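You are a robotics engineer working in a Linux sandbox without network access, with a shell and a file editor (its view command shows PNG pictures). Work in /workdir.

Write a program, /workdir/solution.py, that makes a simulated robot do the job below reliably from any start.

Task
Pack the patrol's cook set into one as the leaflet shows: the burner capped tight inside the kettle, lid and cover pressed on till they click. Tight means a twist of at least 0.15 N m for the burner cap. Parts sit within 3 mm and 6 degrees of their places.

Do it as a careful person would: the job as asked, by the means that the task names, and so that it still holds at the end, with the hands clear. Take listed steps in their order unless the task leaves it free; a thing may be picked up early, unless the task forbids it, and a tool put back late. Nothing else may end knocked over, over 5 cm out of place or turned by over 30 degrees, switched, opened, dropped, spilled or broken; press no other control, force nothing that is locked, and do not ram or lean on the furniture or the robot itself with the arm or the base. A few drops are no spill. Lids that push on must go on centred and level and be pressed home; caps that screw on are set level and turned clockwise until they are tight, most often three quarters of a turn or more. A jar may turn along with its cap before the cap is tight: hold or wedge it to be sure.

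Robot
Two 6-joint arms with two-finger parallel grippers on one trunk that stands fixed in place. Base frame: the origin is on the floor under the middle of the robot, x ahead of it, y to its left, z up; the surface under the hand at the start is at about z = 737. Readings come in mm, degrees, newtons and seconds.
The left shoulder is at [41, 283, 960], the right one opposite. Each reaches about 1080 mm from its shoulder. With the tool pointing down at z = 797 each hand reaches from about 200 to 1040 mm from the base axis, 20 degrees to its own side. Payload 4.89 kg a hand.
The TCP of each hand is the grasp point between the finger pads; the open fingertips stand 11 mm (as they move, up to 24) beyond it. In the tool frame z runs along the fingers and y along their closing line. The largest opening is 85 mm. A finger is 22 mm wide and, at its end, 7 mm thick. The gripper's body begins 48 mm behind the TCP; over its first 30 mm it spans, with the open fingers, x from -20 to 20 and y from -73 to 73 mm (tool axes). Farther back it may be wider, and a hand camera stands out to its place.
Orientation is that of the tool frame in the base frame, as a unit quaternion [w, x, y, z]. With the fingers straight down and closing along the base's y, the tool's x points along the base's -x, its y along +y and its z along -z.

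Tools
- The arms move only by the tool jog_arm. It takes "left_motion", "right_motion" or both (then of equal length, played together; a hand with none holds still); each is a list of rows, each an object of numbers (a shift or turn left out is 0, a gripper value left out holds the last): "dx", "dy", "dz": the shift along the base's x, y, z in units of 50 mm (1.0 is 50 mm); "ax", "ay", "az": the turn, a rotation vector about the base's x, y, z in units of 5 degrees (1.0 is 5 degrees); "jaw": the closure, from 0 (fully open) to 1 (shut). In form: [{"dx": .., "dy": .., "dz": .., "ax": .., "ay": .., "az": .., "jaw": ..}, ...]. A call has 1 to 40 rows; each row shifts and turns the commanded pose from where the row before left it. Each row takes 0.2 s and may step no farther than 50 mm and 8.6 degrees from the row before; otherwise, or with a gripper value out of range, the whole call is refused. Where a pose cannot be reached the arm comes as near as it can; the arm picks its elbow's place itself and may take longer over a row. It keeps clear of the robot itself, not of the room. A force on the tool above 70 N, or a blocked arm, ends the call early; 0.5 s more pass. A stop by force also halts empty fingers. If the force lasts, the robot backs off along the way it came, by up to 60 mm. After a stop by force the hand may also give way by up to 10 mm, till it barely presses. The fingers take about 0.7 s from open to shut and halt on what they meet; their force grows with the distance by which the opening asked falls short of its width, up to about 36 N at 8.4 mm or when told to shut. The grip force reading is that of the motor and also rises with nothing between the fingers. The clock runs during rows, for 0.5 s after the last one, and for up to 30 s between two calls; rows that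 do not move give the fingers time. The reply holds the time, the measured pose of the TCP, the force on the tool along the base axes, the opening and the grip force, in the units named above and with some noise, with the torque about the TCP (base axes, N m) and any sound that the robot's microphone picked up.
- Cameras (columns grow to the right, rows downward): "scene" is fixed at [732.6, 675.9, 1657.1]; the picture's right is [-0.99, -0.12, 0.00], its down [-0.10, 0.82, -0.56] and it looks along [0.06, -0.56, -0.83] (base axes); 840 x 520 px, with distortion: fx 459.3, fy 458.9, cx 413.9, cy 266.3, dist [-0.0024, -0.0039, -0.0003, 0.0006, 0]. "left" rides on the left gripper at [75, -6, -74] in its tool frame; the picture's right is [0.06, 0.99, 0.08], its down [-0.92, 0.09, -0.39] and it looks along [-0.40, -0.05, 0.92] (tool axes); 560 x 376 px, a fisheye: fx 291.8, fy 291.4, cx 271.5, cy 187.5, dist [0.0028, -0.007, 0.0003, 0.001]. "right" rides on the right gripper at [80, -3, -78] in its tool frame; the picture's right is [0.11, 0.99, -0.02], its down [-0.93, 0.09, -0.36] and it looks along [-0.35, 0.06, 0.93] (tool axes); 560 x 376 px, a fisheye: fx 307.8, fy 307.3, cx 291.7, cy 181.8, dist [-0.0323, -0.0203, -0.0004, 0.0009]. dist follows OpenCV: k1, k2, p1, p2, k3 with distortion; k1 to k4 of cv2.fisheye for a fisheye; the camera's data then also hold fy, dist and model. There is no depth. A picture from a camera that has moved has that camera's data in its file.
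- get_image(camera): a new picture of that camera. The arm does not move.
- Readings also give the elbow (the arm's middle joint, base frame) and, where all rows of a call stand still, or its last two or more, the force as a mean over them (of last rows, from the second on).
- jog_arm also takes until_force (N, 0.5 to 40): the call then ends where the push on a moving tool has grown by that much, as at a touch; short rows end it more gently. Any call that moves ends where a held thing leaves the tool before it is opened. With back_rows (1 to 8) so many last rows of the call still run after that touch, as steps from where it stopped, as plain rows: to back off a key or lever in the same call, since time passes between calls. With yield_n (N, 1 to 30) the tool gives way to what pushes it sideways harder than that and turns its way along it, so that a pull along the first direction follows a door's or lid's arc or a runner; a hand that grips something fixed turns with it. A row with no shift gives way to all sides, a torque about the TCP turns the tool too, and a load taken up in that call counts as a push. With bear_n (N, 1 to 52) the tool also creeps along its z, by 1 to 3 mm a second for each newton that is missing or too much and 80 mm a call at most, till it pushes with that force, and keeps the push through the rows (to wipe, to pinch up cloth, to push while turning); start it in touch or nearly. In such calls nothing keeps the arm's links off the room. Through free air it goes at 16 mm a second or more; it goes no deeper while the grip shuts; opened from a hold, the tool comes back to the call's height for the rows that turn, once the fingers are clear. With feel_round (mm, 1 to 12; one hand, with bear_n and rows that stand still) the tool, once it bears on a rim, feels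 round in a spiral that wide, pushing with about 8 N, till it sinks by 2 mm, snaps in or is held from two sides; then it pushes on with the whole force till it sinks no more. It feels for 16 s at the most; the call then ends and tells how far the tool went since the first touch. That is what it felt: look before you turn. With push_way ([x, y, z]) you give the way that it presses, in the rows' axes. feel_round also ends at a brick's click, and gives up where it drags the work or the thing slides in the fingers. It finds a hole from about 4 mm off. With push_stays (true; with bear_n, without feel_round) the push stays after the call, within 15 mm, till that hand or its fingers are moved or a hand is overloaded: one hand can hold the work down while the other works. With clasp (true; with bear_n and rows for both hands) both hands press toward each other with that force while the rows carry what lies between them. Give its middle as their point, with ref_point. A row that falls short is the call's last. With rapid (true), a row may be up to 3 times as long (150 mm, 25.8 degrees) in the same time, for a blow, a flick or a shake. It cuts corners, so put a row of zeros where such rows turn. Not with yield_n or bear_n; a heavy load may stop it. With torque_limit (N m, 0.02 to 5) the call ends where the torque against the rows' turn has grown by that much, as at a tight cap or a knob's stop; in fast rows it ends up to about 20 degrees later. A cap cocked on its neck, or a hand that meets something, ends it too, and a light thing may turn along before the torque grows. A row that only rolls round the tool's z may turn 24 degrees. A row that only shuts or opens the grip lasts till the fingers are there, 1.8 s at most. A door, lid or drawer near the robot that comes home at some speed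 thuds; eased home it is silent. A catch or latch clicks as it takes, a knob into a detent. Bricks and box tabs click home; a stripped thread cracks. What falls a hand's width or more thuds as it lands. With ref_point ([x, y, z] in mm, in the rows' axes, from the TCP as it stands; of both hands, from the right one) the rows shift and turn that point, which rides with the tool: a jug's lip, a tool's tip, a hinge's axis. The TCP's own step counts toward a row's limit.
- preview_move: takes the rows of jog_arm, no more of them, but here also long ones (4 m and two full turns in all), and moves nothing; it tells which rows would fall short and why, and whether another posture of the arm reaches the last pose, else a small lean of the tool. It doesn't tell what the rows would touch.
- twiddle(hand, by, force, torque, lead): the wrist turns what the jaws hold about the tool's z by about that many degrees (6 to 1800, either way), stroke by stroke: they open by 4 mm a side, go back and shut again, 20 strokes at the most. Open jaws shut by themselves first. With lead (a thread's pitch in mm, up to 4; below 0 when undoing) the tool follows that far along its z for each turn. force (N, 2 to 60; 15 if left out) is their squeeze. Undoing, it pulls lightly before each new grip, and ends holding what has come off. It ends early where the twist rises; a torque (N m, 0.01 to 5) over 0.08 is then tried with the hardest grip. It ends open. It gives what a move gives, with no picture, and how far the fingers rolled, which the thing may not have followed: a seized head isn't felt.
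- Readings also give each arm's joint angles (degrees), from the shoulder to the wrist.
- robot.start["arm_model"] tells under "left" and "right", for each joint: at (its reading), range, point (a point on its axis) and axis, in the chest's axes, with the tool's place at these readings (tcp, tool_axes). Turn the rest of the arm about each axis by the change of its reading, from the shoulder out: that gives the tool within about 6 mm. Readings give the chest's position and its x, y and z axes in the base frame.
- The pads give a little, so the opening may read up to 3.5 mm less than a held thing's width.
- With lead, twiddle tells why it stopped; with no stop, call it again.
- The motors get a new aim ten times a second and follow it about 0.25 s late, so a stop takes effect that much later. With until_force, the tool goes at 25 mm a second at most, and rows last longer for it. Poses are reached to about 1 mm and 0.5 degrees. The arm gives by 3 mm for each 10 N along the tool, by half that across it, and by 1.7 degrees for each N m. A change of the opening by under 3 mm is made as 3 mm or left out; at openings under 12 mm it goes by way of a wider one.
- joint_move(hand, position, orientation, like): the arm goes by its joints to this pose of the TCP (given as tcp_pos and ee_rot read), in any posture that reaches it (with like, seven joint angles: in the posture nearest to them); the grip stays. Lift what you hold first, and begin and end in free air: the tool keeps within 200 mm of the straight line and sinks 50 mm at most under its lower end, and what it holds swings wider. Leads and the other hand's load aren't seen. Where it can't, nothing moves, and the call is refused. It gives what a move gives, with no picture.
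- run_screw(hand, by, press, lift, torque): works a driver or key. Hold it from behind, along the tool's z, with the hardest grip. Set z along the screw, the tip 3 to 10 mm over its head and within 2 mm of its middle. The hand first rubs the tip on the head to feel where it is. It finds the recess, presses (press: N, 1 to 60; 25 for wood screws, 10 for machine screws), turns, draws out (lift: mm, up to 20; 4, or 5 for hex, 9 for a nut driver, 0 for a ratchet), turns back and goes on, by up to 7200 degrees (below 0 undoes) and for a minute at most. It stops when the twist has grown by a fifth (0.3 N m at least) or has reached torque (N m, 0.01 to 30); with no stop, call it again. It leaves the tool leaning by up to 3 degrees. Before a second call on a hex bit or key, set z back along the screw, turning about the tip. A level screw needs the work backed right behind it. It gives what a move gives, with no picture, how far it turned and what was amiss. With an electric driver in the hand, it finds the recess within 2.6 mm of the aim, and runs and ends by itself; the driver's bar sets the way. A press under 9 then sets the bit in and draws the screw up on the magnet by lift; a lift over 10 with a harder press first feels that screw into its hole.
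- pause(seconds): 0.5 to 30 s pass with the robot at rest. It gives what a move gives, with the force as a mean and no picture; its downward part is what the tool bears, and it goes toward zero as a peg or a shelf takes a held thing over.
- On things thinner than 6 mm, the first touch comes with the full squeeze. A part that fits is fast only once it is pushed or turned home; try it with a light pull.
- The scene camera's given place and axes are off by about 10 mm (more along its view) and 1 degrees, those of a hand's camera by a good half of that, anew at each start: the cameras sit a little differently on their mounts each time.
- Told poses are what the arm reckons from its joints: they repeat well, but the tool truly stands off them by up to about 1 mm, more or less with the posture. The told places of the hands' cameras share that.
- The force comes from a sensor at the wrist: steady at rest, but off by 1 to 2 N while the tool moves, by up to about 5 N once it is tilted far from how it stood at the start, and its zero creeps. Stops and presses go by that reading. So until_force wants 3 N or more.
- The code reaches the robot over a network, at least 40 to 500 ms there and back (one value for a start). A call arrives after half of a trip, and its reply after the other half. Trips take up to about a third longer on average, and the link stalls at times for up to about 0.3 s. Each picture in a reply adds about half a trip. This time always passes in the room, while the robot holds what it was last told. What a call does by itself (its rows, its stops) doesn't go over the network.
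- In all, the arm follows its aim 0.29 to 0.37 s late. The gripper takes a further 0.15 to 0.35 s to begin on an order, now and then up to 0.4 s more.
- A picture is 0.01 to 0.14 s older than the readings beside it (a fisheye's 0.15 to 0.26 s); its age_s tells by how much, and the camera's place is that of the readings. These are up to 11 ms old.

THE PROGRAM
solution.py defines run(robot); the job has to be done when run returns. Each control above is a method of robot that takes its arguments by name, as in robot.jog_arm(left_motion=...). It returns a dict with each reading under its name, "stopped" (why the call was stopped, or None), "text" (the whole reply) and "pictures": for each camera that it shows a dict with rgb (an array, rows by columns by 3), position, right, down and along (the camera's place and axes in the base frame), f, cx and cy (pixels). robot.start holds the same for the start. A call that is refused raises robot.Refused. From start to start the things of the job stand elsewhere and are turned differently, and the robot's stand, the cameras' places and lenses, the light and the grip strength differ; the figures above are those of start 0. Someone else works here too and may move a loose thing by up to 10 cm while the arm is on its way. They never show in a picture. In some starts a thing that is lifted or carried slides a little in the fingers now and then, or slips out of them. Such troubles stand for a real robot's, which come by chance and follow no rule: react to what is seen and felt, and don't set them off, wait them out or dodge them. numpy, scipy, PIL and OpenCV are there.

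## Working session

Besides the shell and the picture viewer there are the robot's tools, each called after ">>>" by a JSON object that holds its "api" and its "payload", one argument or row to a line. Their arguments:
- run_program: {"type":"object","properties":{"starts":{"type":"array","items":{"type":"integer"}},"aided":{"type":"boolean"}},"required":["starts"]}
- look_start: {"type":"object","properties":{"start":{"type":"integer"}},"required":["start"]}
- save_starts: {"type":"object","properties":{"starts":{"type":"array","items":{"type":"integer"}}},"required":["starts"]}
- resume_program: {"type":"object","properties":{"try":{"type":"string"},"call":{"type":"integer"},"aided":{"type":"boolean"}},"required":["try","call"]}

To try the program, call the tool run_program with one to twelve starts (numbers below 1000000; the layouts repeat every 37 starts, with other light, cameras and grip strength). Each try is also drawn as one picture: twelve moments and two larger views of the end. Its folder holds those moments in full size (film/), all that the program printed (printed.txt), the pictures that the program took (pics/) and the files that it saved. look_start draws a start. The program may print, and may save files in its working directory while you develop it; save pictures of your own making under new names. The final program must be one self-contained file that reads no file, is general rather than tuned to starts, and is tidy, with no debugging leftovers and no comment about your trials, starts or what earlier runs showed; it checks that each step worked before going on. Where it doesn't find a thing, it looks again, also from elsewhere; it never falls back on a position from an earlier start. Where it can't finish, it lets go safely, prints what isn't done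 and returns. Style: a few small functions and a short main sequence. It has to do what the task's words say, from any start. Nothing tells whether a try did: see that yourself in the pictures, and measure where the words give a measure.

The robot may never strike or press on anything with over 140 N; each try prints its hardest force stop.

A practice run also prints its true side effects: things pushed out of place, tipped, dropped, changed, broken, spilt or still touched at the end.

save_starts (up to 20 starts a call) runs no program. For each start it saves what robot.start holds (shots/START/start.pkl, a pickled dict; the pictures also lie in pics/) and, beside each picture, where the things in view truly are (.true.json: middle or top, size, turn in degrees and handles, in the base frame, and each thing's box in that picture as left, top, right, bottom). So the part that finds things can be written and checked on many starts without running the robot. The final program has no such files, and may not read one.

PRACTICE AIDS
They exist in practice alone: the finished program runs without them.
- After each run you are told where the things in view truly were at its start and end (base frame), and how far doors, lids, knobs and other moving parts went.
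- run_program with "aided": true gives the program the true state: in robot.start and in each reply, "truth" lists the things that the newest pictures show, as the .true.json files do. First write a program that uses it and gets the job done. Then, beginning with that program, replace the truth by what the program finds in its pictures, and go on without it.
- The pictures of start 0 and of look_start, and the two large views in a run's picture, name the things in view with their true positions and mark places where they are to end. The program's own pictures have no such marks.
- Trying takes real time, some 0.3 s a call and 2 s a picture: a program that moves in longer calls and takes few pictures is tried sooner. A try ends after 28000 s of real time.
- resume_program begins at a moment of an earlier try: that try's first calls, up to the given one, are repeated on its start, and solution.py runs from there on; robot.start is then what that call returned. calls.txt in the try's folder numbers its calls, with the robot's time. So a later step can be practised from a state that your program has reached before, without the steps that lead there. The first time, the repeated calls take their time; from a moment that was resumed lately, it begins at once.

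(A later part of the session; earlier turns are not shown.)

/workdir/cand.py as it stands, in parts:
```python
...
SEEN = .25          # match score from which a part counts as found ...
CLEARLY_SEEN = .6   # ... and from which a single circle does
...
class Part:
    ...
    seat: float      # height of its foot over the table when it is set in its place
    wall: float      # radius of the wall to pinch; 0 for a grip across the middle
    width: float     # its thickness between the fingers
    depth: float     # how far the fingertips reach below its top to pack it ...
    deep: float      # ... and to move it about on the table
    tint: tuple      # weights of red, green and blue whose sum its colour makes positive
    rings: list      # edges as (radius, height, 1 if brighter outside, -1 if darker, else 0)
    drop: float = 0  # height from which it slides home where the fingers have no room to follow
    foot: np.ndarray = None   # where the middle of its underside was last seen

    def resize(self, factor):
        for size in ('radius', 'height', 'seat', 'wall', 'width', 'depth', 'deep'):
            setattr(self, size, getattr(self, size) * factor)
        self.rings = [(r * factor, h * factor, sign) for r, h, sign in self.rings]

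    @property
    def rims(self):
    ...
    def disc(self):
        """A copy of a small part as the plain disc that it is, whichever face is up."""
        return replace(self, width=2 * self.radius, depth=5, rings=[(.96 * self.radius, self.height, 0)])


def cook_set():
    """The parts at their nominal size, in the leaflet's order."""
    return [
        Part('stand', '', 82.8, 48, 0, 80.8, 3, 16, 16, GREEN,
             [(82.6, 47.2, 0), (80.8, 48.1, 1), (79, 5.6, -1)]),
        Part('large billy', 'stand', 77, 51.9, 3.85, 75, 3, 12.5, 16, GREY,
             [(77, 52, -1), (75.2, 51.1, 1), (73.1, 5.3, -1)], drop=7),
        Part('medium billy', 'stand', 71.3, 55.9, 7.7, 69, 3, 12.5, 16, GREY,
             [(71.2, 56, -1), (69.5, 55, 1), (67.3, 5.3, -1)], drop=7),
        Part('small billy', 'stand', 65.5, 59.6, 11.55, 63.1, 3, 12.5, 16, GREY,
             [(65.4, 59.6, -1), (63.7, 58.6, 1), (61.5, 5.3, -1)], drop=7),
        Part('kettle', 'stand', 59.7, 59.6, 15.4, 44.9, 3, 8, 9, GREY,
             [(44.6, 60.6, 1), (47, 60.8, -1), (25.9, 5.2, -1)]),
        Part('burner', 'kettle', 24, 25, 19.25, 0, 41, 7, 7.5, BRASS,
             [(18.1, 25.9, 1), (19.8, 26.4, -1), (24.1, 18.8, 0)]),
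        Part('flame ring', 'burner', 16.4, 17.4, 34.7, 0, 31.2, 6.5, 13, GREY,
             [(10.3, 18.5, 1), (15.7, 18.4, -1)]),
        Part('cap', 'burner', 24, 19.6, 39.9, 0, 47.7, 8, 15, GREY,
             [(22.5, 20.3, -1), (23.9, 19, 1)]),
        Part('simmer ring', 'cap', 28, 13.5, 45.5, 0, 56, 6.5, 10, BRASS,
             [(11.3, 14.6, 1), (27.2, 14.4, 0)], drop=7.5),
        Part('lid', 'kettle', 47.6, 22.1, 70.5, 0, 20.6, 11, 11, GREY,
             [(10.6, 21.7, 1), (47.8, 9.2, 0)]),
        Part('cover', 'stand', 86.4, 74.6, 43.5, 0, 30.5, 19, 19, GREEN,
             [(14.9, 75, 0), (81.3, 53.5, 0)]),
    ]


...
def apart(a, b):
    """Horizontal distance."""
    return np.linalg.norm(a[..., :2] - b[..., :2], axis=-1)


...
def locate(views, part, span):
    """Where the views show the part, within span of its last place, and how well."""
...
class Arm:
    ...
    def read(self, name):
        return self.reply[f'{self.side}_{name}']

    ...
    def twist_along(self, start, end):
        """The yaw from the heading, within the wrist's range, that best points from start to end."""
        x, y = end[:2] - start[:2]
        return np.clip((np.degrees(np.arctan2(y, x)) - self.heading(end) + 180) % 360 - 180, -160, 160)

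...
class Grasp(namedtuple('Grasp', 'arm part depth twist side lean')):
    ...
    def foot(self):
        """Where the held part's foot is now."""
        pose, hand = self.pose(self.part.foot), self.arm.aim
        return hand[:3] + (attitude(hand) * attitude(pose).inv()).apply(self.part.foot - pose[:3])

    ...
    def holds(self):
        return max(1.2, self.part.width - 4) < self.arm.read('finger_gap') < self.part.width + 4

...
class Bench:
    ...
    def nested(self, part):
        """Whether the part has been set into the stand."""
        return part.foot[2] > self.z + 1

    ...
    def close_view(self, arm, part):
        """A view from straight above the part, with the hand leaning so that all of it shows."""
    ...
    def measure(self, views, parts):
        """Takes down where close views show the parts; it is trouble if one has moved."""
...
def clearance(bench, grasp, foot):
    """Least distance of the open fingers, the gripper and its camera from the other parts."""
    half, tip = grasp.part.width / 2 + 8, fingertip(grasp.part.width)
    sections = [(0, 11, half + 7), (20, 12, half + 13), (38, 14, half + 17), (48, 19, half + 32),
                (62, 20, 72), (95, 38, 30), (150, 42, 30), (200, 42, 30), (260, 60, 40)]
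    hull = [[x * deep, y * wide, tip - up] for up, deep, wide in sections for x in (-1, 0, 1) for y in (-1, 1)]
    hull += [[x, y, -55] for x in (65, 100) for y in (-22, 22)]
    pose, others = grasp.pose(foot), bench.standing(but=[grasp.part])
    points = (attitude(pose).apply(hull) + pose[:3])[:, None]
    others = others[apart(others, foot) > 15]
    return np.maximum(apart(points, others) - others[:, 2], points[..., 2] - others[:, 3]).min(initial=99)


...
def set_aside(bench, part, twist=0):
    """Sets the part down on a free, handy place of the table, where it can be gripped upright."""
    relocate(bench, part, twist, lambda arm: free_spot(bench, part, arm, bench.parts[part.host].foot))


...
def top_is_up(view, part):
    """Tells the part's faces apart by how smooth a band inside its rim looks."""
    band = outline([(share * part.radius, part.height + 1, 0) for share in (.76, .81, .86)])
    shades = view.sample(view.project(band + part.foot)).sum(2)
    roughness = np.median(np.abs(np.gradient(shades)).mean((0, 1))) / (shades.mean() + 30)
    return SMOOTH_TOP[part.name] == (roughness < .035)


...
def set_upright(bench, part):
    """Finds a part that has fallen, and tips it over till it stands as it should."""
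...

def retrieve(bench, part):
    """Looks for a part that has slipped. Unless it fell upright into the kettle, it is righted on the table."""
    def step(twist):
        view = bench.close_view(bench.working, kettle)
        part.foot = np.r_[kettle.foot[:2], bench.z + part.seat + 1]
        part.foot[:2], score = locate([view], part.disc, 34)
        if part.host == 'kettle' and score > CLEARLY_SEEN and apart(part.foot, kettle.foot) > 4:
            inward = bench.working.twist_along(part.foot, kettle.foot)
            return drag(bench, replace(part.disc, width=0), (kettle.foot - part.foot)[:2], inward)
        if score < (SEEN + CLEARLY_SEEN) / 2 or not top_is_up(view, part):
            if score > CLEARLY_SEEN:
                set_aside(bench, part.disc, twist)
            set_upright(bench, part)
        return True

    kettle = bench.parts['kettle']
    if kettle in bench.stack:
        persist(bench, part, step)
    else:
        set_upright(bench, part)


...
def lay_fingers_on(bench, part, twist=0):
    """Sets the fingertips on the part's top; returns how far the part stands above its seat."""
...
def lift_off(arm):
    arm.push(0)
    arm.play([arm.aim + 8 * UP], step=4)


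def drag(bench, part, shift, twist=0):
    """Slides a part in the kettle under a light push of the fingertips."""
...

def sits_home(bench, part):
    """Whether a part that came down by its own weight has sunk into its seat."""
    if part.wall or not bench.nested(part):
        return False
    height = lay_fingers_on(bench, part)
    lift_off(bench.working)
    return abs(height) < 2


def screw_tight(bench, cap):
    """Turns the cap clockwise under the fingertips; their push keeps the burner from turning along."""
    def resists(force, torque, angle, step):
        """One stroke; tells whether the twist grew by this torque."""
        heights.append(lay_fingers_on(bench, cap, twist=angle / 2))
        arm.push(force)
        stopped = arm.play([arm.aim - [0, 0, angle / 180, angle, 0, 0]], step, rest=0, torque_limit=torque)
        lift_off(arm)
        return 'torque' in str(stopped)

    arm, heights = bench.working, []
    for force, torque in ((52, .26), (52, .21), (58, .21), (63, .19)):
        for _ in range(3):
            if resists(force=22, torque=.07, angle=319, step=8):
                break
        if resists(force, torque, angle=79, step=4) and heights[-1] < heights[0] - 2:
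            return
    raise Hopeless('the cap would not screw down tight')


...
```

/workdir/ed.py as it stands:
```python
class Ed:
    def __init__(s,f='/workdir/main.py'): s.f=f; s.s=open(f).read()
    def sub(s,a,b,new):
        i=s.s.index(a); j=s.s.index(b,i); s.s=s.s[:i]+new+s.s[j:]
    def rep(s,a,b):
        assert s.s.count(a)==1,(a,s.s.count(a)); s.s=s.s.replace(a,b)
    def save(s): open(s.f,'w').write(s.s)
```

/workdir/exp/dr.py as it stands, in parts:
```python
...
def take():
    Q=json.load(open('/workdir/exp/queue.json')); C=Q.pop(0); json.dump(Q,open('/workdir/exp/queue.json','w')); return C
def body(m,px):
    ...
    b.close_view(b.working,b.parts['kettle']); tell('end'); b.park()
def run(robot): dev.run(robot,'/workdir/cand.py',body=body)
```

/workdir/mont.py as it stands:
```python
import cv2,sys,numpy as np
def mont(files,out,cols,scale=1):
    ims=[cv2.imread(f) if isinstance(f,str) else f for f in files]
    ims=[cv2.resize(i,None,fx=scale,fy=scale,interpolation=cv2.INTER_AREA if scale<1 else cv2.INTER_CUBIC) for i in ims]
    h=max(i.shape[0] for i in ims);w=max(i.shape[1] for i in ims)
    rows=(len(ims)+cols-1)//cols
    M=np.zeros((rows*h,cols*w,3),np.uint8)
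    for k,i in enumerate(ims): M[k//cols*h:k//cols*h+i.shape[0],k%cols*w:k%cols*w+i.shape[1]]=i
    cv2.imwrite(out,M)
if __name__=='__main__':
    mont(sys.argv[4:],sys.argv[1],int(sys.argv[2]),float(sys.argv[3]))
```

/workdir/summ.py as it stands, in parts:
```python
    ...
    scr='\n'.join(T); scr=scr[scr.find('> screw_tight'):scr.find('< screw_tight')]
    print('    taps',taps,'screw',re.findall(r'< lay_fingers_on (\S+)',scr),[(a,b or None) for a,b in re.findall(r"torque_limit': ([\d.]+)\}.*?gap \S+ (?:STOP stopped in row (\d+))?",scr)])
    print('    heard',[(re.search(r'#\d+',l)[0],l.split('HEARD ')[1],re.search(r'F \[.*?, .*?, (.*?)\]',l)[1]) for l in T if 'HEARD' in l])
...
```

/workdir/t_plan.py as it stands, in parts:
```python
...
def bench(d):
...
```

```bash
cd /workdir && cp main.py solution.py; for r in 095 094 097; do d=runs/${r}_start220; awk '/> retrieve/{f=1} /> look_round/{f=0} f' $d/trace.txt | grep -v "check_way" | grep "#[0-9]* [0-9.]*s.*\(STOP\|\[0.0\] \|until\)\|> drag\|< lay\|> grip\|> carry\|PRINT\|< top_is\|< seen\|< locate.*z \[7[6-9]" | sed 's/^ *//; s/stopped in row//; s/{.until_force.: 3.5}//' | cut -c1-185 | head -22; echo; done; F="$(ls runs/095_start220/pics/*.png | sort -V | tail -37 | sed -n '5p;9,11p') $(ls runs/097_start220/pics/*.png | sort -V | tail -50 | sed -n '5p;9p')"; python mont.py v/a.png 3 1 $F
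```

```text
< locate [[697.16, 154.77],0.55] ERR [0.2, -0.2] tilt 7 z [772.0, 799.0]
< top_is_up True 
PRINT cap: staged; trying again
< locate [[697.16, 155.32],0.37] ERR [0.2, 0.3] tilt 7 z [772.0, 799.0]
#25 709.9s L 16 [-0.2, 0.0, -22.8, -0.1, 0.1, 0.0]   -> [697.3, 155.5, 819.9] F [-0.3, -0.1, 2.0] Tz -0.01 gap 23.2 STOP  9 (left hand): the force on the tool changed by as much as was 
< lay_fingers_on 3.52 
< locate [[697.82, 157.9],0.36] ERR [-0.2, 0.9] tilt 0 z [774.0, 794.0]
> grip(Grasp(left,<cap [697.8, 157.9, 777.4]>,7.83,110,-1,0))
#37 729.0s L 6 [0.1, -0.0, -14.7, 0.0, 0.0, 0.1]   -> [698.0, 158.2, 809.4] F [-0.4, -0.4, 0.5] Tz -0.02 gap 50.8  
#38 730.9s L 4 [0, 0, 0, 0, 0, 0] [0.0]  -> [698.5, 157.6, 810.9] F [-0.6, 0.0, 3.5] Tz -0.02 gap 44.8  
< seen_slide [0.16, 0.04, 4.71, -0.63, -2.25] true [699.0, 157.0, 784.0] tilt 0 z [774.0, 794.0]
> carry(Grasp(left,<cap [697.8, 157.9, 777.4]>,7.83,110,-1,0), [802.5, 47.5, 734.85], 15)
< seen_slide [-0.1, 0.35, 3.72, 0.4, 1.98] true [813.0, 43.0, 798.0] tilt 5 z [785.0, 810.0]
#42 736.3s L 20 [0.8, -1.8, -31.1, 4.2, 1.2, -0.0]   -> [812.0, 45.2, 826.1] F [-1.2, -1.1, 5.6] Tz -0.04 gap 44.8 STOP  1 (left hand): the force on the tool changed by as much as was a
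< locate [[802.93, 56.29],0.20] ERR [-11.1, 13.3] tilt 0 z [778.0, 798.0]
< locate [[795.26, 52.59],0.13] ERR [-18.7, 9.6] tilt 0 z [778.0, 798.0]

< locate [[699.99, 175.53],0.67] ERR [-0.0, 0.5] tilt 19 z [764.0, 804.0]
< top_is_up True 
PRINT cap: staged; trying again
< locate [[700.51, 175.85],0.35] ERR [0.5, 0.8] tilt 19 z [764.0, 804.0]
#26 709.7s L 16 [0.0, 0.1, -23.1, -0.1, -0.1, 0.1]   -> [700.8, 175.1, 822.3] F [0.0, -0.3, 1.1] Tz -0.03 gap 23.2 STOP  7 (left hand): the force on the tool changed by as much as was a
< lay_fingers_on 5.92 
PRINT cap: no hand can get at the cap; trying again
< locate [[698.93, 173.45],0.33] ERR [-2.1, -1.5] tilt 19 z [764.0, 803.0]
#39 728.1s L 16 [0.2, -0.0, -22.9, 0.1, -0.0, -0.0]   -> [700.2, 173.3, 822.2] F [-0.2, 0.1, 2.3] Tz 0.0 gap 22.9 STOP  7 (left hand): the force on the tool changed by as much as was as
< lay_fingers_on 5.82 
< locate [[698.31, 172.85],0.33] ERR [-1.7, -2.1] tilt 19 z [763.0, 803.0]
> grip(Grasp(left,<cap [698.3, 172.9, 779.7]>,7.83,-100,-1,0))
#51 746.9s L 6 [0.1, 0.1, -14.6, 0.0, 0.0, -0.0]   -> [698.2, 172.5, 812.3] F [-0.1, -0.3, 1.1] Tz 0.0 gap 51.1  
#52 748.8s L 4 [0, 0, 0, 0, 0, 0] [0.0]  -> [700.3, 172.2, 821.6] F [0.0, -0.1, 2.6] Tz -0.02 gap 0.0 STOP  1 (left hand): the held thing left the tool; the commanded pose is now the  
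PRINT cap: the fingers did not close on it; trying again
< locate [[689.48, 173.25],0.14] ERR [23.5, 1.2] tilt 1 z [778.0, 798.0]
#59 762.0s L 16 [-0.1, -0.1, -22.8, -0.0, -0.1, -0.0]   -> [690.0, 173.2, 820.8] F [-0.2, -0.2, 2.2] Tz 0.01 gap 22.3 STOP  9 (left hand): the force on the tool changed by as much as wa
< lay_fingers_on 4.42 
PRINT cap: no hand can get at the cap; trying again
< locate [[683.87, 172.67],0.25] ERR [17.9, 0.7] tilt 1 z [778.0, 798.0]
#69 777.2s L 17 [0.1, -0.1, -23.2, 0.1, -0.1, 0.1]   -> [684.2, 172.8, 820.7] F [-0.3, -0.5, 1.5] Tz -0.01 gap 22.9 STOP  9 (left hand): the force on the tool changed by as much as was 
< lay_fingers_on 4.32 

< locate [[702.5, 154.26],0.53] ERR [5.5, -3.7] tilt 90 z [763.0, 806.0]
< top_is_up True 
PRINT flame ring: staged; trying again
< locate [[702.94, 156.22],0.19] ERR [5.9, -1.8] tilt 90 z [763.0, 806.0]
#24 670.3s L 5 [-79.8, 17.8, -5.2, 0.1, -0.0, 0.2] [0.0]  -> [702.5, 156.0, 842.8] F [0.1, -0.4, 0.7] Tz -0.01 gap 0.0  
#31 679.0s L 17 [-0.3, 0.3, -23.1, -0.2, -0.0, 0.2]   -> [703.3, 155.5, 822.2] F [-0.7, -0.6, 1.1] Tz 0.0 gap 0.0 STOP  3 (left hand): the force on the tool changed by as much as was as
< lay_fingers_on 12.88 
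< locate [[700.77, 149.82],0.15] ERR [3.8, -8.2] tilt 90 z [763.0, 806.0]
> grip(Grasp(left,<flame ring [700.8, 149.8, 781.7]>,6.36,160,-1,0))
#42 697.8s L 6 [-0.0, 0.1, -13.5, 0.1, -0.0, -0.1]   -> [700.5, 149.6, 814.7] F [0.1, -0.6, 0.6] Tz 0.01 gap 34.7  
#44 701.3s L 4 [0, 0, 0, 0, 0, 0] [0.0]  -> [702.4, 149.5, 821.8] F [-0.8, -0.8, 13.5] Tz -0.02 gap 0.0  
PRINT flame ring: the fingers did not close on it; trying again
< locate [[700.48, 153.53],0.13] ERR [3.5, -2.5] tilt 90 z [763.0, 806.0]
#50 714.5s L 5 [-80.4, 20.0, -5.4, -0.0, -0.2, 0.2] [0.0]  -> [700.7, 154.0, 843.4] F [-0.2, -0.8, 0.4] Tz -0.02 gap 0.0  
#57 723.2s L 16 [0.1, -0.2, -23.1, 0.0, 0.0, 0.1]   -> [700.0, 153.4, 822.3] F [-0.2, -0.6, 1.9] Tz -0.01 gap 0.0 STOP  3 (left hand): the force on the tool changed by as much as was as
< lay_fingers_on 12.98 
< locate [[699.45, 147.46],0.14] ERR [2.4, -8.5] tilt 90 z [763.0, 806.0]
> grip(Grasp(left,<flame ring [699.4, 147.5, 781.8]>,6.36,110,-1,0))
#73 747.3s L 6 [0.1, -0.1, -13.4, -0.1, -0.0, 0.0]   -> [699.8, 147.5, 815.6] F [-0.2, -0.4, 0.5] Tz -0.03 gap 34.7  
#74 749.4s L 4 [0, 0, 0, 0, 0, 0] [0.0]  -> [699.7, 147.6, 815.6] F [0.1, -0.3, 0.6] Tz -0.02 gap 17.6  
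PRINT flame ring: the fingers did not close on it; trying again
< locate [[698.29, 151.42],0.21] ERR [-0.7, -12.6] tilt 90 z [763.0, 806.0]
```

View /workdir/v/a.png

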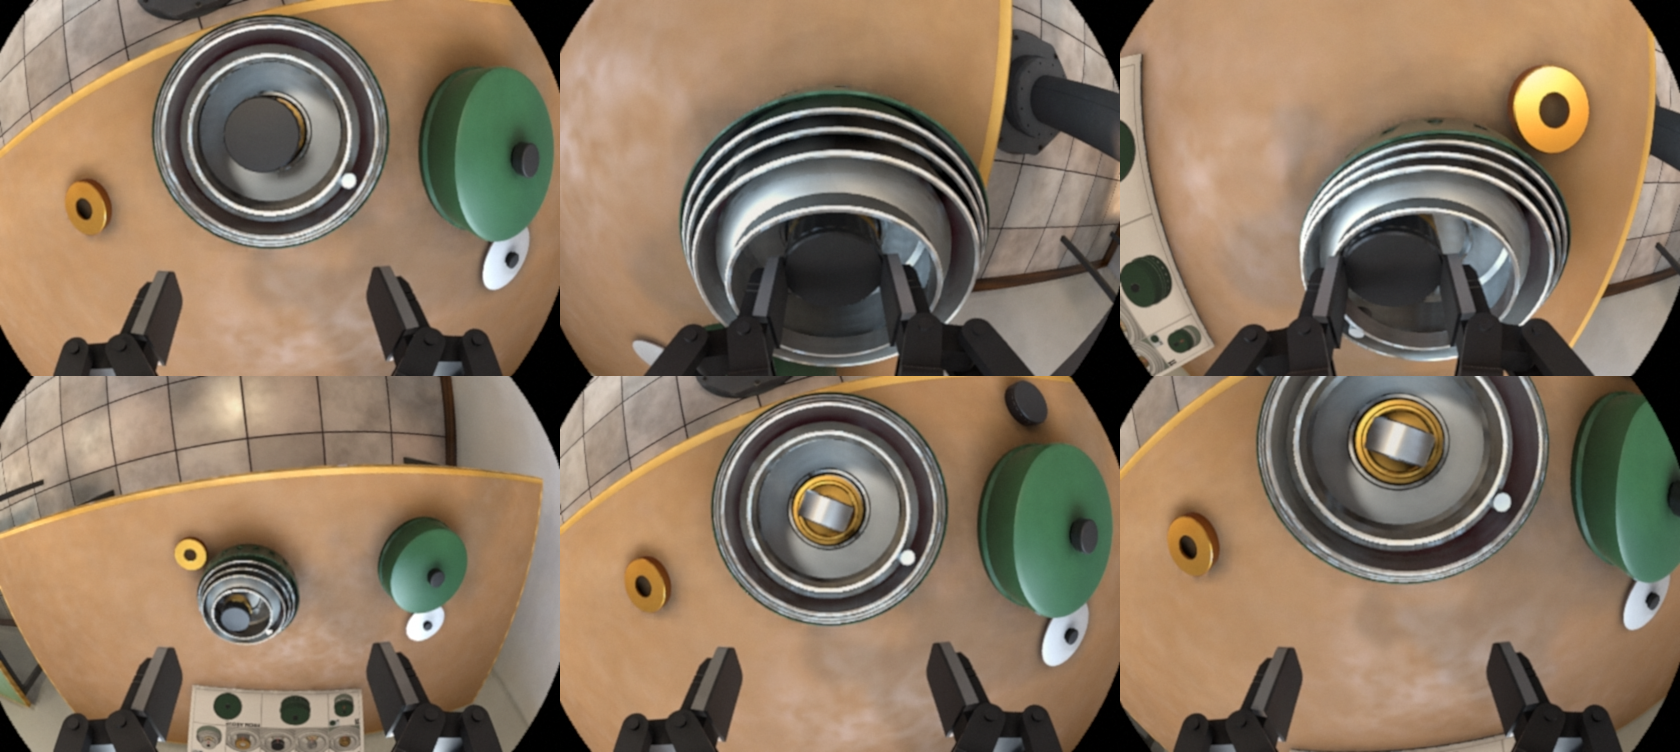

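```bash
cd /workdir && python - <<'E'
from ed import Ed
import json
e=Ed('/workdir/cand.py')
e.rep('''    foot: np.ndarray = None   # where''','''    leeway: float = 4         # how much thinner than its width it may measure in the fingers
    foot: np.ndarray = None   # where''')
e.sub('''        """A copy of a small part as the plain disc''','''

def cook_set''','''        """A copy of a small part to look for and to grip when it may lie any way up."""
        return replace(self, width=max(self.width, 48), leeway=36, rings=[(.96 * self.radius, self.height, 0)])
''')
e.rep('''        return max(1.2, self.part.width - 4) < self.arm.read('finger_gap') < self.part.width + 4''','''        return max(1.2, self.part.width - self.part.leeway) < self.arm.read('finger_gap') < self.part.width + 4''')
e.rep('others = others[apart(others, foot) > 15]','others = others[apart(others, foot) > 25]')
e.sub('def retrieve','''    kettle = bench.parts['kettle']
    if kettle in bench.stack''','''def retrieve(bench, part):
    """Looks for a part that has slipped. Unless it fell upright into its seat, it is righted on the table."""
    def step(twist):
        view = bench.close_view(bench.working, kettle)
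        bench.measure([view], [kettle])
        part.foot = np.r_[kettle.foot[:2], bench.z + part.seat + part.drop]
        part.foot[:2], score = locate([view], part.disc, 34)
        off_centre = apart(part.foot, kettle.foot)
        if part.host == 'kettle' and score > CLEARLY_SEEN and off_centre > 4:
            inward = bench.working.twist_along(part.foot, kettle.foot)
            return drag(bench, replace(part.disc, width=0), (kettle.foot - part.foot)[:2], inward)
        if score > SEEN and off_centre < 13 and (height := felt_height(bench, part.disc)) > -2:
            if height < 2 and top_is_up(view, part):
                return True
            set_aside(bench, part.disc, twist)
        set_upright(bench, part)
        return True

''')
e.sub('def sits_home','def screw_tight','''def felt_height(bench, part):
    """How far a part stands above its seat after a few light taps, which settle one that has barely caught."""
    for twist in (0, 60, -60):
        height = lay_fingers_on(bench, part, twist)
        lift_off(bench.working)
        if height < 2:
            break
    return height


def sits_home(bench, part):
    """Whether a part that came down by its own weight has sunk into its seat."""
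    return not part.wall and bench.nested(part) and abs(felt_height(bench, part)) < 2


''')
e.save()
Q=[dict(run='068_start220',call=300,part='cap',d=0,on=2),dict(run='068_start220',call=300,part='cap',d=0,on=2,aside=[5,-3]),dict(run='068_start220',call=276,part='flame ring',d=0,on=2,aside=[-5,0]),dict(run='068_start224',call=196,part='burner',d=40,on=2)]
json.dump(Q,open('/workdir/exp/queue.json','w'))
E
cp exp/dr.py solution.py
```

```text
(no output)
```

>>> {"api": "resume_program", "payload": {
  "try": "068_start220",
  "call": 300,
  "aided": true
}}

```text
start 220: the program ran to its end; ended at 737 s after 46 calls; force stops 0; side effects: none; picture: runs/098_start220/film.png
truly, at the start (base frame, mm): cooker stand middle [867.0, 30.0, 759.0], turned -91.0 degrees; large billy middle [770.0, -137.0, 761.0], turned -76.0 degrees; medium billy middle [946.0, -127.0, 762.0], turned -45.0 degrees; small billy middle [891.0, -361.0, 764.0], turned -79.0 degrees; camp kettle middle [881.0, 274.0, 764.0], turned 58.0 degrees; spirit burner middle [763.0, 494.0, 747.0], turned 137.0 degrees; flame ring middle [706.0, 36.0, 744.0], turned -118.0 degrees; simmer ring middle [723.0, -29.0, 742.0], turned 51.0 degrees; burner cap middle [624.0, 374.0, 745.0], turned 141.0 degrees; camp kettle lid middle [890.0, 419.0, 746.0], turned -132.0 degrees; cooker cover middle [698.0, 244.0, 772.0], turned -75.0 degrees
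truly, at the end (base frame, mm): cooker stand middle [697.0, 160.0, 759.0], turned -85.0 degrees; large billy middle [697.0, 160.0, 764.0], turned -54.0 degrees; medium billy middle [697.0, 160.0, 770.0], turned -21.0 degrees; small billy middle [697.0, 160.0, 776.0], turned -40.0 degrees; camp kettle middle [698.0, 160.0, 779.0], turned 48.0 degrees; simmer ring middle [723.0, -29.0, 742.0], turned 51.0 degrees; burner cap middle [698.0, 159.0, 784.0], turned 116.0 degrees; camp kettle lid middle [890.0, 419.0, 746.0], turned -132.0 degrees; cooker cover middle [750.0, 369.0, 772.0], turned -64.0 degrees
{'run': '068_start220', 'call': 300, 'part': 'cap', 'd': 0, 'on': 2}
opened at 0.0
fell seen [ 0. -1.] tilt 0 z [39. 59.] kettle [698.0, 160.0, 779.0] 0 #14
710s #26 cap: staged; trying again
end seen [ 0. -1.] tilt 0 z [39. 59.] kettle [698.0, 160.0, 779.0] 0 #42
END calls 44 pictures 11 time 737 cpu 1
```

>>> {"api": "resume_program", "payload": {
  "try": "068_start220",
  "call": 300,
  "aided": true
}}

```text
start 220: the program ran to its end; ended at 1245 s after 332 calls; force stops 0; side effects: none; picture: runs/099_start220/film.png
truly, at the start (base frame, mm): cooker stand middle [867.0, 30.0, 759.0], turned -91.0 degrees; large billy middle [770.0, -137.0, 761.0], turned -76.0 degrees; medium billy middle [946.0, -127.0, 762.0], turned -45.0 degrees; small billy middle [891.0, -361.0, 764.0], turned -79.0 degrees; camp kettle middle [881.0, 274.0, 764.0], turned 58.0 degrees; spirit burner middle [763.0, 494.0, 747.0], turned 137.0 degrees; flame ring middle [706.0, 36.0, 744.0], turned -118.0 degrees; simmer ring middle [723.0, -29.0, 742.0], turned 51.0 degrees; burner cap middle [624.0, 374.0, 745.0], turned 141.0 degrees; camp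 kettle lid middle [890.0, 419.0, 746.0], turned -132.0 degrees; cooker cover middle [698.0, 244.0, 772.0], turned -75.0 degrees
truly, at the end (base frame, mm): cooker stand middle [697.0, 160.0, 759.0], turned -85.0 degrees; large billy middle [697.0, 160.0, 764.0], turned -54.0 degrees; medium billy middle [697.0, 160.0, 770.0], turned -21.0 degrees; small billy middle [697.0, 160.0, 776.0], turned -40.0 degrees; camp kettle middle [697.0, 160.0, 779.0], turned 48.0 degrees; flame ring middle [700.0, 158.0, 777.0], turned -109.0 degrees; simmer ring middle [723.0, -29.0, 742.0], turned 51.0 degrees; burner cap middle [672.0, 170.0, 800.0], turned 55.0 degrees; camp kettle lid middle [890.0, 419.0, 746.0], turned -132.0 degrees; cooker cover middle [750.0, 369.0, 772.0], turned -64.0 degrees
{'run': '068_start220', 'call': 300, 'part': 'cap', 'd': 0, 'on': 2, 'aside': [5, -3]}
opened at 6.0
fell seen [-25.  10.] tilt 105 z [31. 99.] kettle [697.0, 160.0, 779.0] 0 #14
742s #51 cap: it was not seen after its fall; trying again
791s #80 cap: it was not seen after its fall; trying again
841s #109 cap: it was not seen after its fall; trying again
892s #138 cap: it was not seen after its fall; trying again
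958s #169 cap: it was not seen after its fall; trying again
1000s #199 cap: it was not seen after its fall; trying again
1066s #231 cap: it was not seen after its fall; trying again
1104s #259 cap: it was not seen after its fall; trying again
1169s #290 cap: it was not seen after its fall; trying again
1211s #320 cap: it was not seen after its fall; trying again
FAILED the cap would not go to its place
end seen [-25.  10.] tilt 105 z [31. 99.] kettle [697.0, 160.0, 779.0] 0 #328
END calls 330 pictures 132 time 1245 cpu 114
```

>>> {"api": "resume_program", "payload": {
  "try": "068_start220",
  "call": 276,
  "aided": true
}}

```text
start 220: the program ran to its end; ended at 718 s after 61 calls; force stops 0; side effects: none; picture: runs/100_start220/film.png
truly, at the start (base frame, mm): cooker stand middle [867.0, 30.0, 759.0], turned -91.0 degrees; large billy middle [770.0, -137.0, 761.0], turned -76.0 degrees; medium billy middle [946.0, -127.0, 762.0], turned -45.0 degrees; small billy middle [891.0, -361.0, 764.0], turned -79.0 degrees; camp kettle middle [881.0, 274.0, 764.0], turned 58.0 degrees; spirit burner middle [763.0, 494.0, 747.0], turned 137.0 degrees; flame ring middle [706.0, 36.0, 744.0], turned -118.0 degrees; simmer ring middle [723.0, -29.0, 742.0], turned 51.0 degrees; burner cap middle [624.0, 374.0, 745.0], turned 141.0 degrees; camp kettle lid middle [890.0, 419.0, 746.0], turned -132.0 degrees; cooker cover middle [698.0, 244.0, 772.0], turned -75.0 degrees
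truly, at the end (base frame, mm): cooker stand middle [697.0, 160.0, 759.0], turned -85.0 degrees; large billy middle [697.0, 160.0, 764.0], turned -54.0 degrees; medium billy middle [697.0, 160.0, 770.0], turned -21.0 degrees; small billy middle [697.0, 160.0, 776.0], turned -40.0 degrees; camp kettle middle [698.0, 160.0, 779.0], turned 48.0 degrees; spirit burner middle [698.0, 159.0, 766.0], turned 109.0 degrees; flame ring middle [698.0, 160.0, 778.0], turned -109.0 degrees; simmer ring middle [723.0, -29.0, 742.0], turned 51.0 degrees; burner cap middle [624.0, 374.0, 745.0], turned 141.0 degrees; camp kettle lid middle [890.0, 419.0, 746.0], turned -132.0 degrees; cooker cover middle [750.0, 369.0, 772.0], turned -64.0 degrees
{'run': '068_start220', 'call': 276, 'part': 'flame ring', 'd': 0, 'on': 2, 'aside': [-5, 0]}
opened at 5.0
fell seen [0. 0.] tilt 0 z [34. 51.] kettle [698.0, 160.0, 779.0] 0 #24
685s #36 flame ring: staged; trying again
end seen [0. 0.] tilt 0 z [34. 51.] kettle [698.0, 160.0, 779.0] 0 #57
END calls 59 pictures 11 time 718 cpu 1
```

>>> {"api": "resume_program", "payload": {
  "try": "068_start224",
  "call": 196,
  "aided": true
}}

```text
start 224: the program ran to its end; ended at 607 s after 79 calls; force stops 0; side effects: none; picture: runs/101_start224/film.png
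truly, at the start (base frame, mm): cooker stand middle [780.0, -187.0, 759.0], turned -113.0 degrees; large billy middle [749.0, -401.0, 761.0], turned -92.0 degrees; medium billy middle [573.0, -368.0, 763.0], turned 66.0 degrees; small billy middle [612.0, 16.0, 765.0], turned -91.0 degrees; camp kettle middle [661.0, -565.0, 765.0], turned -12.0 degrees; spirit burner middle [648.0, -255.0, 748.0], turned 151.0 degrees; flame ring middle [1002.0, 139.0, 744.0], turned -132.0 degrees; simmer ring middle [559.0, -230.0, 743.0], turned 158.0 degrees; burner cap middle [610.0, 175.0, 746.0], turned -37.0 degrees; camp kettle lid middle [733.0, 226.0, 747.0], turned -100.0 degrees; cooker cover middle [782.0, 39.0, 772.0], turned -88.0 degrees
truly, at the end (base frame, mm): cooker stand middle [697.0, -140.0, 759.0], turned -107.0 degrees; large billy middle [697.0, -140.0, 765.0], turned -70.0 degrees; medium billy middle [698.0, -139.0, 771.0], turned 88.0 degrees; small billy middle [697.0, -139.0, 776.0], turned -98.0 degrees; camp kettle middle [697.0, -139.0, 780.0], turned 27.0 degrees; spirit burner middle [695.0, -143.0, 767.0], turned 136.0 degrees; flame ring middle [1002.0, 139.0, 744.0], turned -132.0 degrees; simmer ring middle [559.0, -230.0, 743.0], turned 158.0 degrees; burner cap middle [610.0, 175.0, 746.0], turned -37.0 degrees; camp kettle lid middle [733.0, 226.0, 747.0], turned -100.0 degrees; cooker cover middle [782.0, 39.0, 772.0], turned -88.0 degrees
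{'run': '068_start224', 'call': 196, 'part': 'burner', 'd': 40, 'on': 2}
opened at 36.0
fell seen [-2. -4.] tilt 180 z [18. 42.] kettle [697.0, -139.0, 780.0] 0 #14
FAILED not found upright on the table: burner
end seen [-2. -4.] tilt 180 z [18. 42.] kettle [697.0, -139.0, 780.0] 0 #75
END calls 77 pictures 32 time 607 cpu 43
```

```bash
cd /workdir && ls && cat runs/101_start224/trace.txt | tail -60 && cat runs/101_start224/printed.txt | tail -30
```

```text
__pycache__
audit.py
cal0.pkl
cal1.pkl
cand.py
dev.py
ds.py
ed.py
exp
geo.pkl
hist.py
main.py
mont.py
pics
runs
sh.sh
shots
solution.py
start0
summ.py
t_area.py
t_burn.py
t_cap.py
t_col.py
t_crop.py
t_det.py
t_face.py
t_fall.py
t_far.py
t_find.py
t_geo.py
t_geo2.py
t_geo3.py
t_glance.py
t_hand.py
t_hist.py
t_ink.py
t_jump.py
t_leaf.py
t_leaf2.py
t_lie.py
t_loc.py
t_mc.py
t_mid.py
t_moved.py
t_noise.py
t_plan.py
t_reach.py
t_rims.py
t_room.py
t_scr.py
t_slide.py
t_slide2.py
t_slip.py
t_stack.py
t_stand.py
t_top.py
t_turn.py
t_wall.py
t_when.py
tab.py
tab2.py
tr.sh
truth.py
v
vis0.py
vis1.py
which.py
            #32 498.2s L 7 [-30.3, 190.1, -45.0, 0.0, 0.0, 0.1]   -> [480.3, 640.1, 1036.6] F [0.0, 0.3, -0.6] Tz -0.01 gap 85.3  
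            #33 501.9s R 15 [70.6, 489.8, 44.9, -0.1, -0.1, 0.2] [85.0]  -> [550.0, -149.2, 1081.8] F [-0.6, 0.4, 0.0] Tz 0.0 gap 85.3  
            #34 picture 14 right
            #35 504.0s R 6 [140.0, 29.6, 0.1, -0.1, -0.2, -0.1] [85.0]  -> [689.8, -119.4, 1082.0] F [-0.2, 0.7, 0.2] Tz 0.0 gap 85.3  
            #36 picture 15 right
            #37 506.3s R 7 [160.1, -60.3, -0.0, 0.2, -14.9, -0.1] [85.0]  -> [849.9, -180.7, 1082.2] F [-0.3, 0.0, -0.1] Tz 0.01 gap 85.3  
            #38 picture 16 right
            #39 509.1s R 10 [0.0, -299.7, -0.1, -0.1, 0.0, 0.0] [85.0]  -> [849.9, -480.4, 1082.3] F [0.2, 0.2, 0.1] Tz 0.0 gap 85.3  
            #40 picture 17 right
            #41 511.6s R 8 [-200.0, -19.8, -0.2, 0.1, 15.0, -0.0] [85.0]  -> [649.6, -499.6, 1081.9] F [-0.1, 0.6, 0.0] Tz 0.0 gap 85.3  
            #42 picture 18 right
            #43 513.9s R 7 [-159.8, 49.8, 0.0, 0.1, -0.1, 0.0] [85.0]  -> [489.9, -450.1, 1082.3] F [-0.2, 0.4, 0.1] Tz -0.01 gap 85.3  
            #44 picture 19 right
            > find([], [burner,flame ring,cap,simmer ring,lid,cover,small billy])
            < find [burner] 
            #45 530.0s R 7 [-9.9, -190.0, -45.2, -0.2, 0.1, 0.0]   -> [479.4, -640.2, 1037.6] F [0.1, 0.9, -0.2] Tz -0.01 gap 85.3  
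            #46 533.7s L 15 [89.9, -490.0, 45.2, 0.0, 0.0, 40.1] [85.0]  -> [569.6, 149.8, 1082.3] F [0.3, 0.6, -0.2] Tz 0.0 gap 85.3  
            #47 picture 20 left
            #48 535.8s L 6 [140.2, -29.9, -0.2, 0.0, 0.0, -0.1] [85.0]  -> [709.8, 120.2, 1082.3] F [-0.2, 0.0, -0.1] Tz -0.01 gap 85.3  
            #49 picture 21 left
            #50 538.1s L 7 [160.1, 59.9, -0.2, 9.7, -11.5, -0.1] [85.0]  -> [869.6, 180.3, 1082.5] F [-1.5, 0.1, 0.4] Tz -0.04 gap 85.3  
            #51 picture 22 left
            #52 540.9s L 10 [0.2, 299.8, -0.3, 0.1, -0.1, 0.0] [85.0]  -> [869.6, 480.3, 1082.8] F [0.0, 0.3, 0.9] Tz -0.01 gap 85.3  
            #53 picture 23 left
            #54 543.4s L 8 [-199.8, 19.9, -0.4, -9.7, 11.5, 0.0] [85.0]  -> [670.1, 499.9, 1082.0] F [0.0, 0.0, -0.3] Tz 0.0 gap 85.3  
            #55 picture 24 left
            #56 545.7s L 7 [-160.0, -49.9, -0.0, 0.0, 0.0, 0.1] [85.0]  -> [509.9, 450.3, 1081.4] F [0.0, 0.3, 0.1] Tz -0.02 gap 85.3  
            #57 picture 25 left
            #58 548.0s L 7 [-29.9, 189.8, -44.7, 0.0, 0.0, -39.9]   -> [480.3, 640.4, 1037.2] F [-0.4, -0.4, 0.1] Tz -0.01 gap 85.3  
            #59 551.7s R 15 [70.3, 490.1, 44.7, -0.2, 0.1, -40.0] [85.0]  -> [549.7, -149.5, 1081.1] F [-0.3, -0.1, -0.1] Tz 0.0 gap 85.3  
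            #60 picture 26 right
            #61 553.8s R 6 [140.1, 29.8, 0.4, 0.1, -0.1, -0.0] [85.0]  -> [690.4, -119.8, 1081.6] F [-0.3, 0.3, 0.0] Tz 0.01 gap 85.3  
            #62 picture 27 right
            #63 556.0s R 7 [159.8, -60.1, 0.2, -9.5, -11.6, 0.0] [85.0]  -> [850.5, -180.7, 1081.8] F [-0.4, 0.3, 0.2] Tz 0.01 gap 85.3  
            #64 picture 28 right
            #65 558.9s R 10 [-0.2, -299.7, 0.1, -0.2, 0.0, 0.0] [85.0]  -> [850.5, -480.5, 1081.9] F [0.2, 0.9, 0.6] Tz -0.02 gap 85.3  
            #66 picture 29 right
            #67 561.4s R 8 [-200.2, -19.8, 0.0, 9.6, 11.6, 0.1] [85.0]  -> [649.7, -499.9, 1081.5] F [0.3, 0.4, 0.3] Tz 0.0 gap 85.3  
            #68 picture 30 right
            #69 563.7s R 7 [-159.9, 49.9, 0.2, -0.0, 0.1, -0.1] [85.0]  -> [489.7, -450.3, 1082.0] F [0.3, 0.3, 0.4] Tz 0.0 gap 85.3  
            #70 picture 31 right
            > find([], [burner,flame ring,cap,simmer ring,lid,cover,small billy])
            < find [burner] 
          <! look_round Hopeless not found upright on the table: burner
        <! persist Hopeless not found upright on the table: burner
      <! retrieve Hopeless not found upright on the table: burner
    <! transfer Hopeless not found upright on the table: burner
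  <! persist Hopeless not found upright on the table: burner
<! pack Hopeless not found upright on the table: burner
> let_go(right, 22)
  #71 593.6s R 4 [0, 0, 0, 0, 0, 0] [85.0]  -> [489.8, -450.2, 1081.8] F [0.0, 0.3, 0.3] Tz 0.0 gap 85.3  
  #72 595.9s R 8 [0.0, 0.0, 22.0, 0.0, 0.0, 0.0]   -> [489.6, -450.2, 1104.2] F [-0.2, 0.7, -0.4] Tz -0.02 gap 85.3  
  #73 598.1s R 4 [0, 0, 0, 0, 0, 0] [40.0]  -> [489.6, -450.2, 1104.2] F [0.1, 0.5, -0.3] Tz -0.01 gap 39.4  
< let_go  
> close_view(right, <kettle [697.1, -139.6, 752.0]>)
  #74 601.8s R 15 [274.5, 330.5, -231.0, 2.3, 9.3, 52.6] [85.0]  -> [764.3, -120.1, 872.5] F [-0.5, 1.0, 0.4] Tz 0.01 gap 85.3  
  #75 picture 32 right
< close_view  
#76 603.2s R 3 [0.0, 0.0, 14.1, 0.0, 0.0, 0.0]   -> [764.2, -120.1, 886.7] F [-0.6, 1.1, -0.3] Tz 0.03 gap 85.3  
#77 607.2s R 16 [-284.2, -520.0, 150.1, 1.0, -9.8, -12.6]   -> [479.5, -639.4, 1036.2] F [-0.2, 0.9, 0.1] Tz 0.02 gap 85.3  
{'run': '068_start224', 'call': 196, 'part': 'burner', 'd': 40, 'on': 2}
opened at 36.0
fell seen [-2. -4.] tilt 180 z [18. 42.] kettle [697.0, -139.0, 780.0] 0 #14
FAILED not found upright on the table: burner
end seen [-2. -4.] tilt 180 z [18. 42.] kettle [697.0, -139.0, 780.0] 0 #75
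END calls 77 pictures 32 time 607 cpu 43
```

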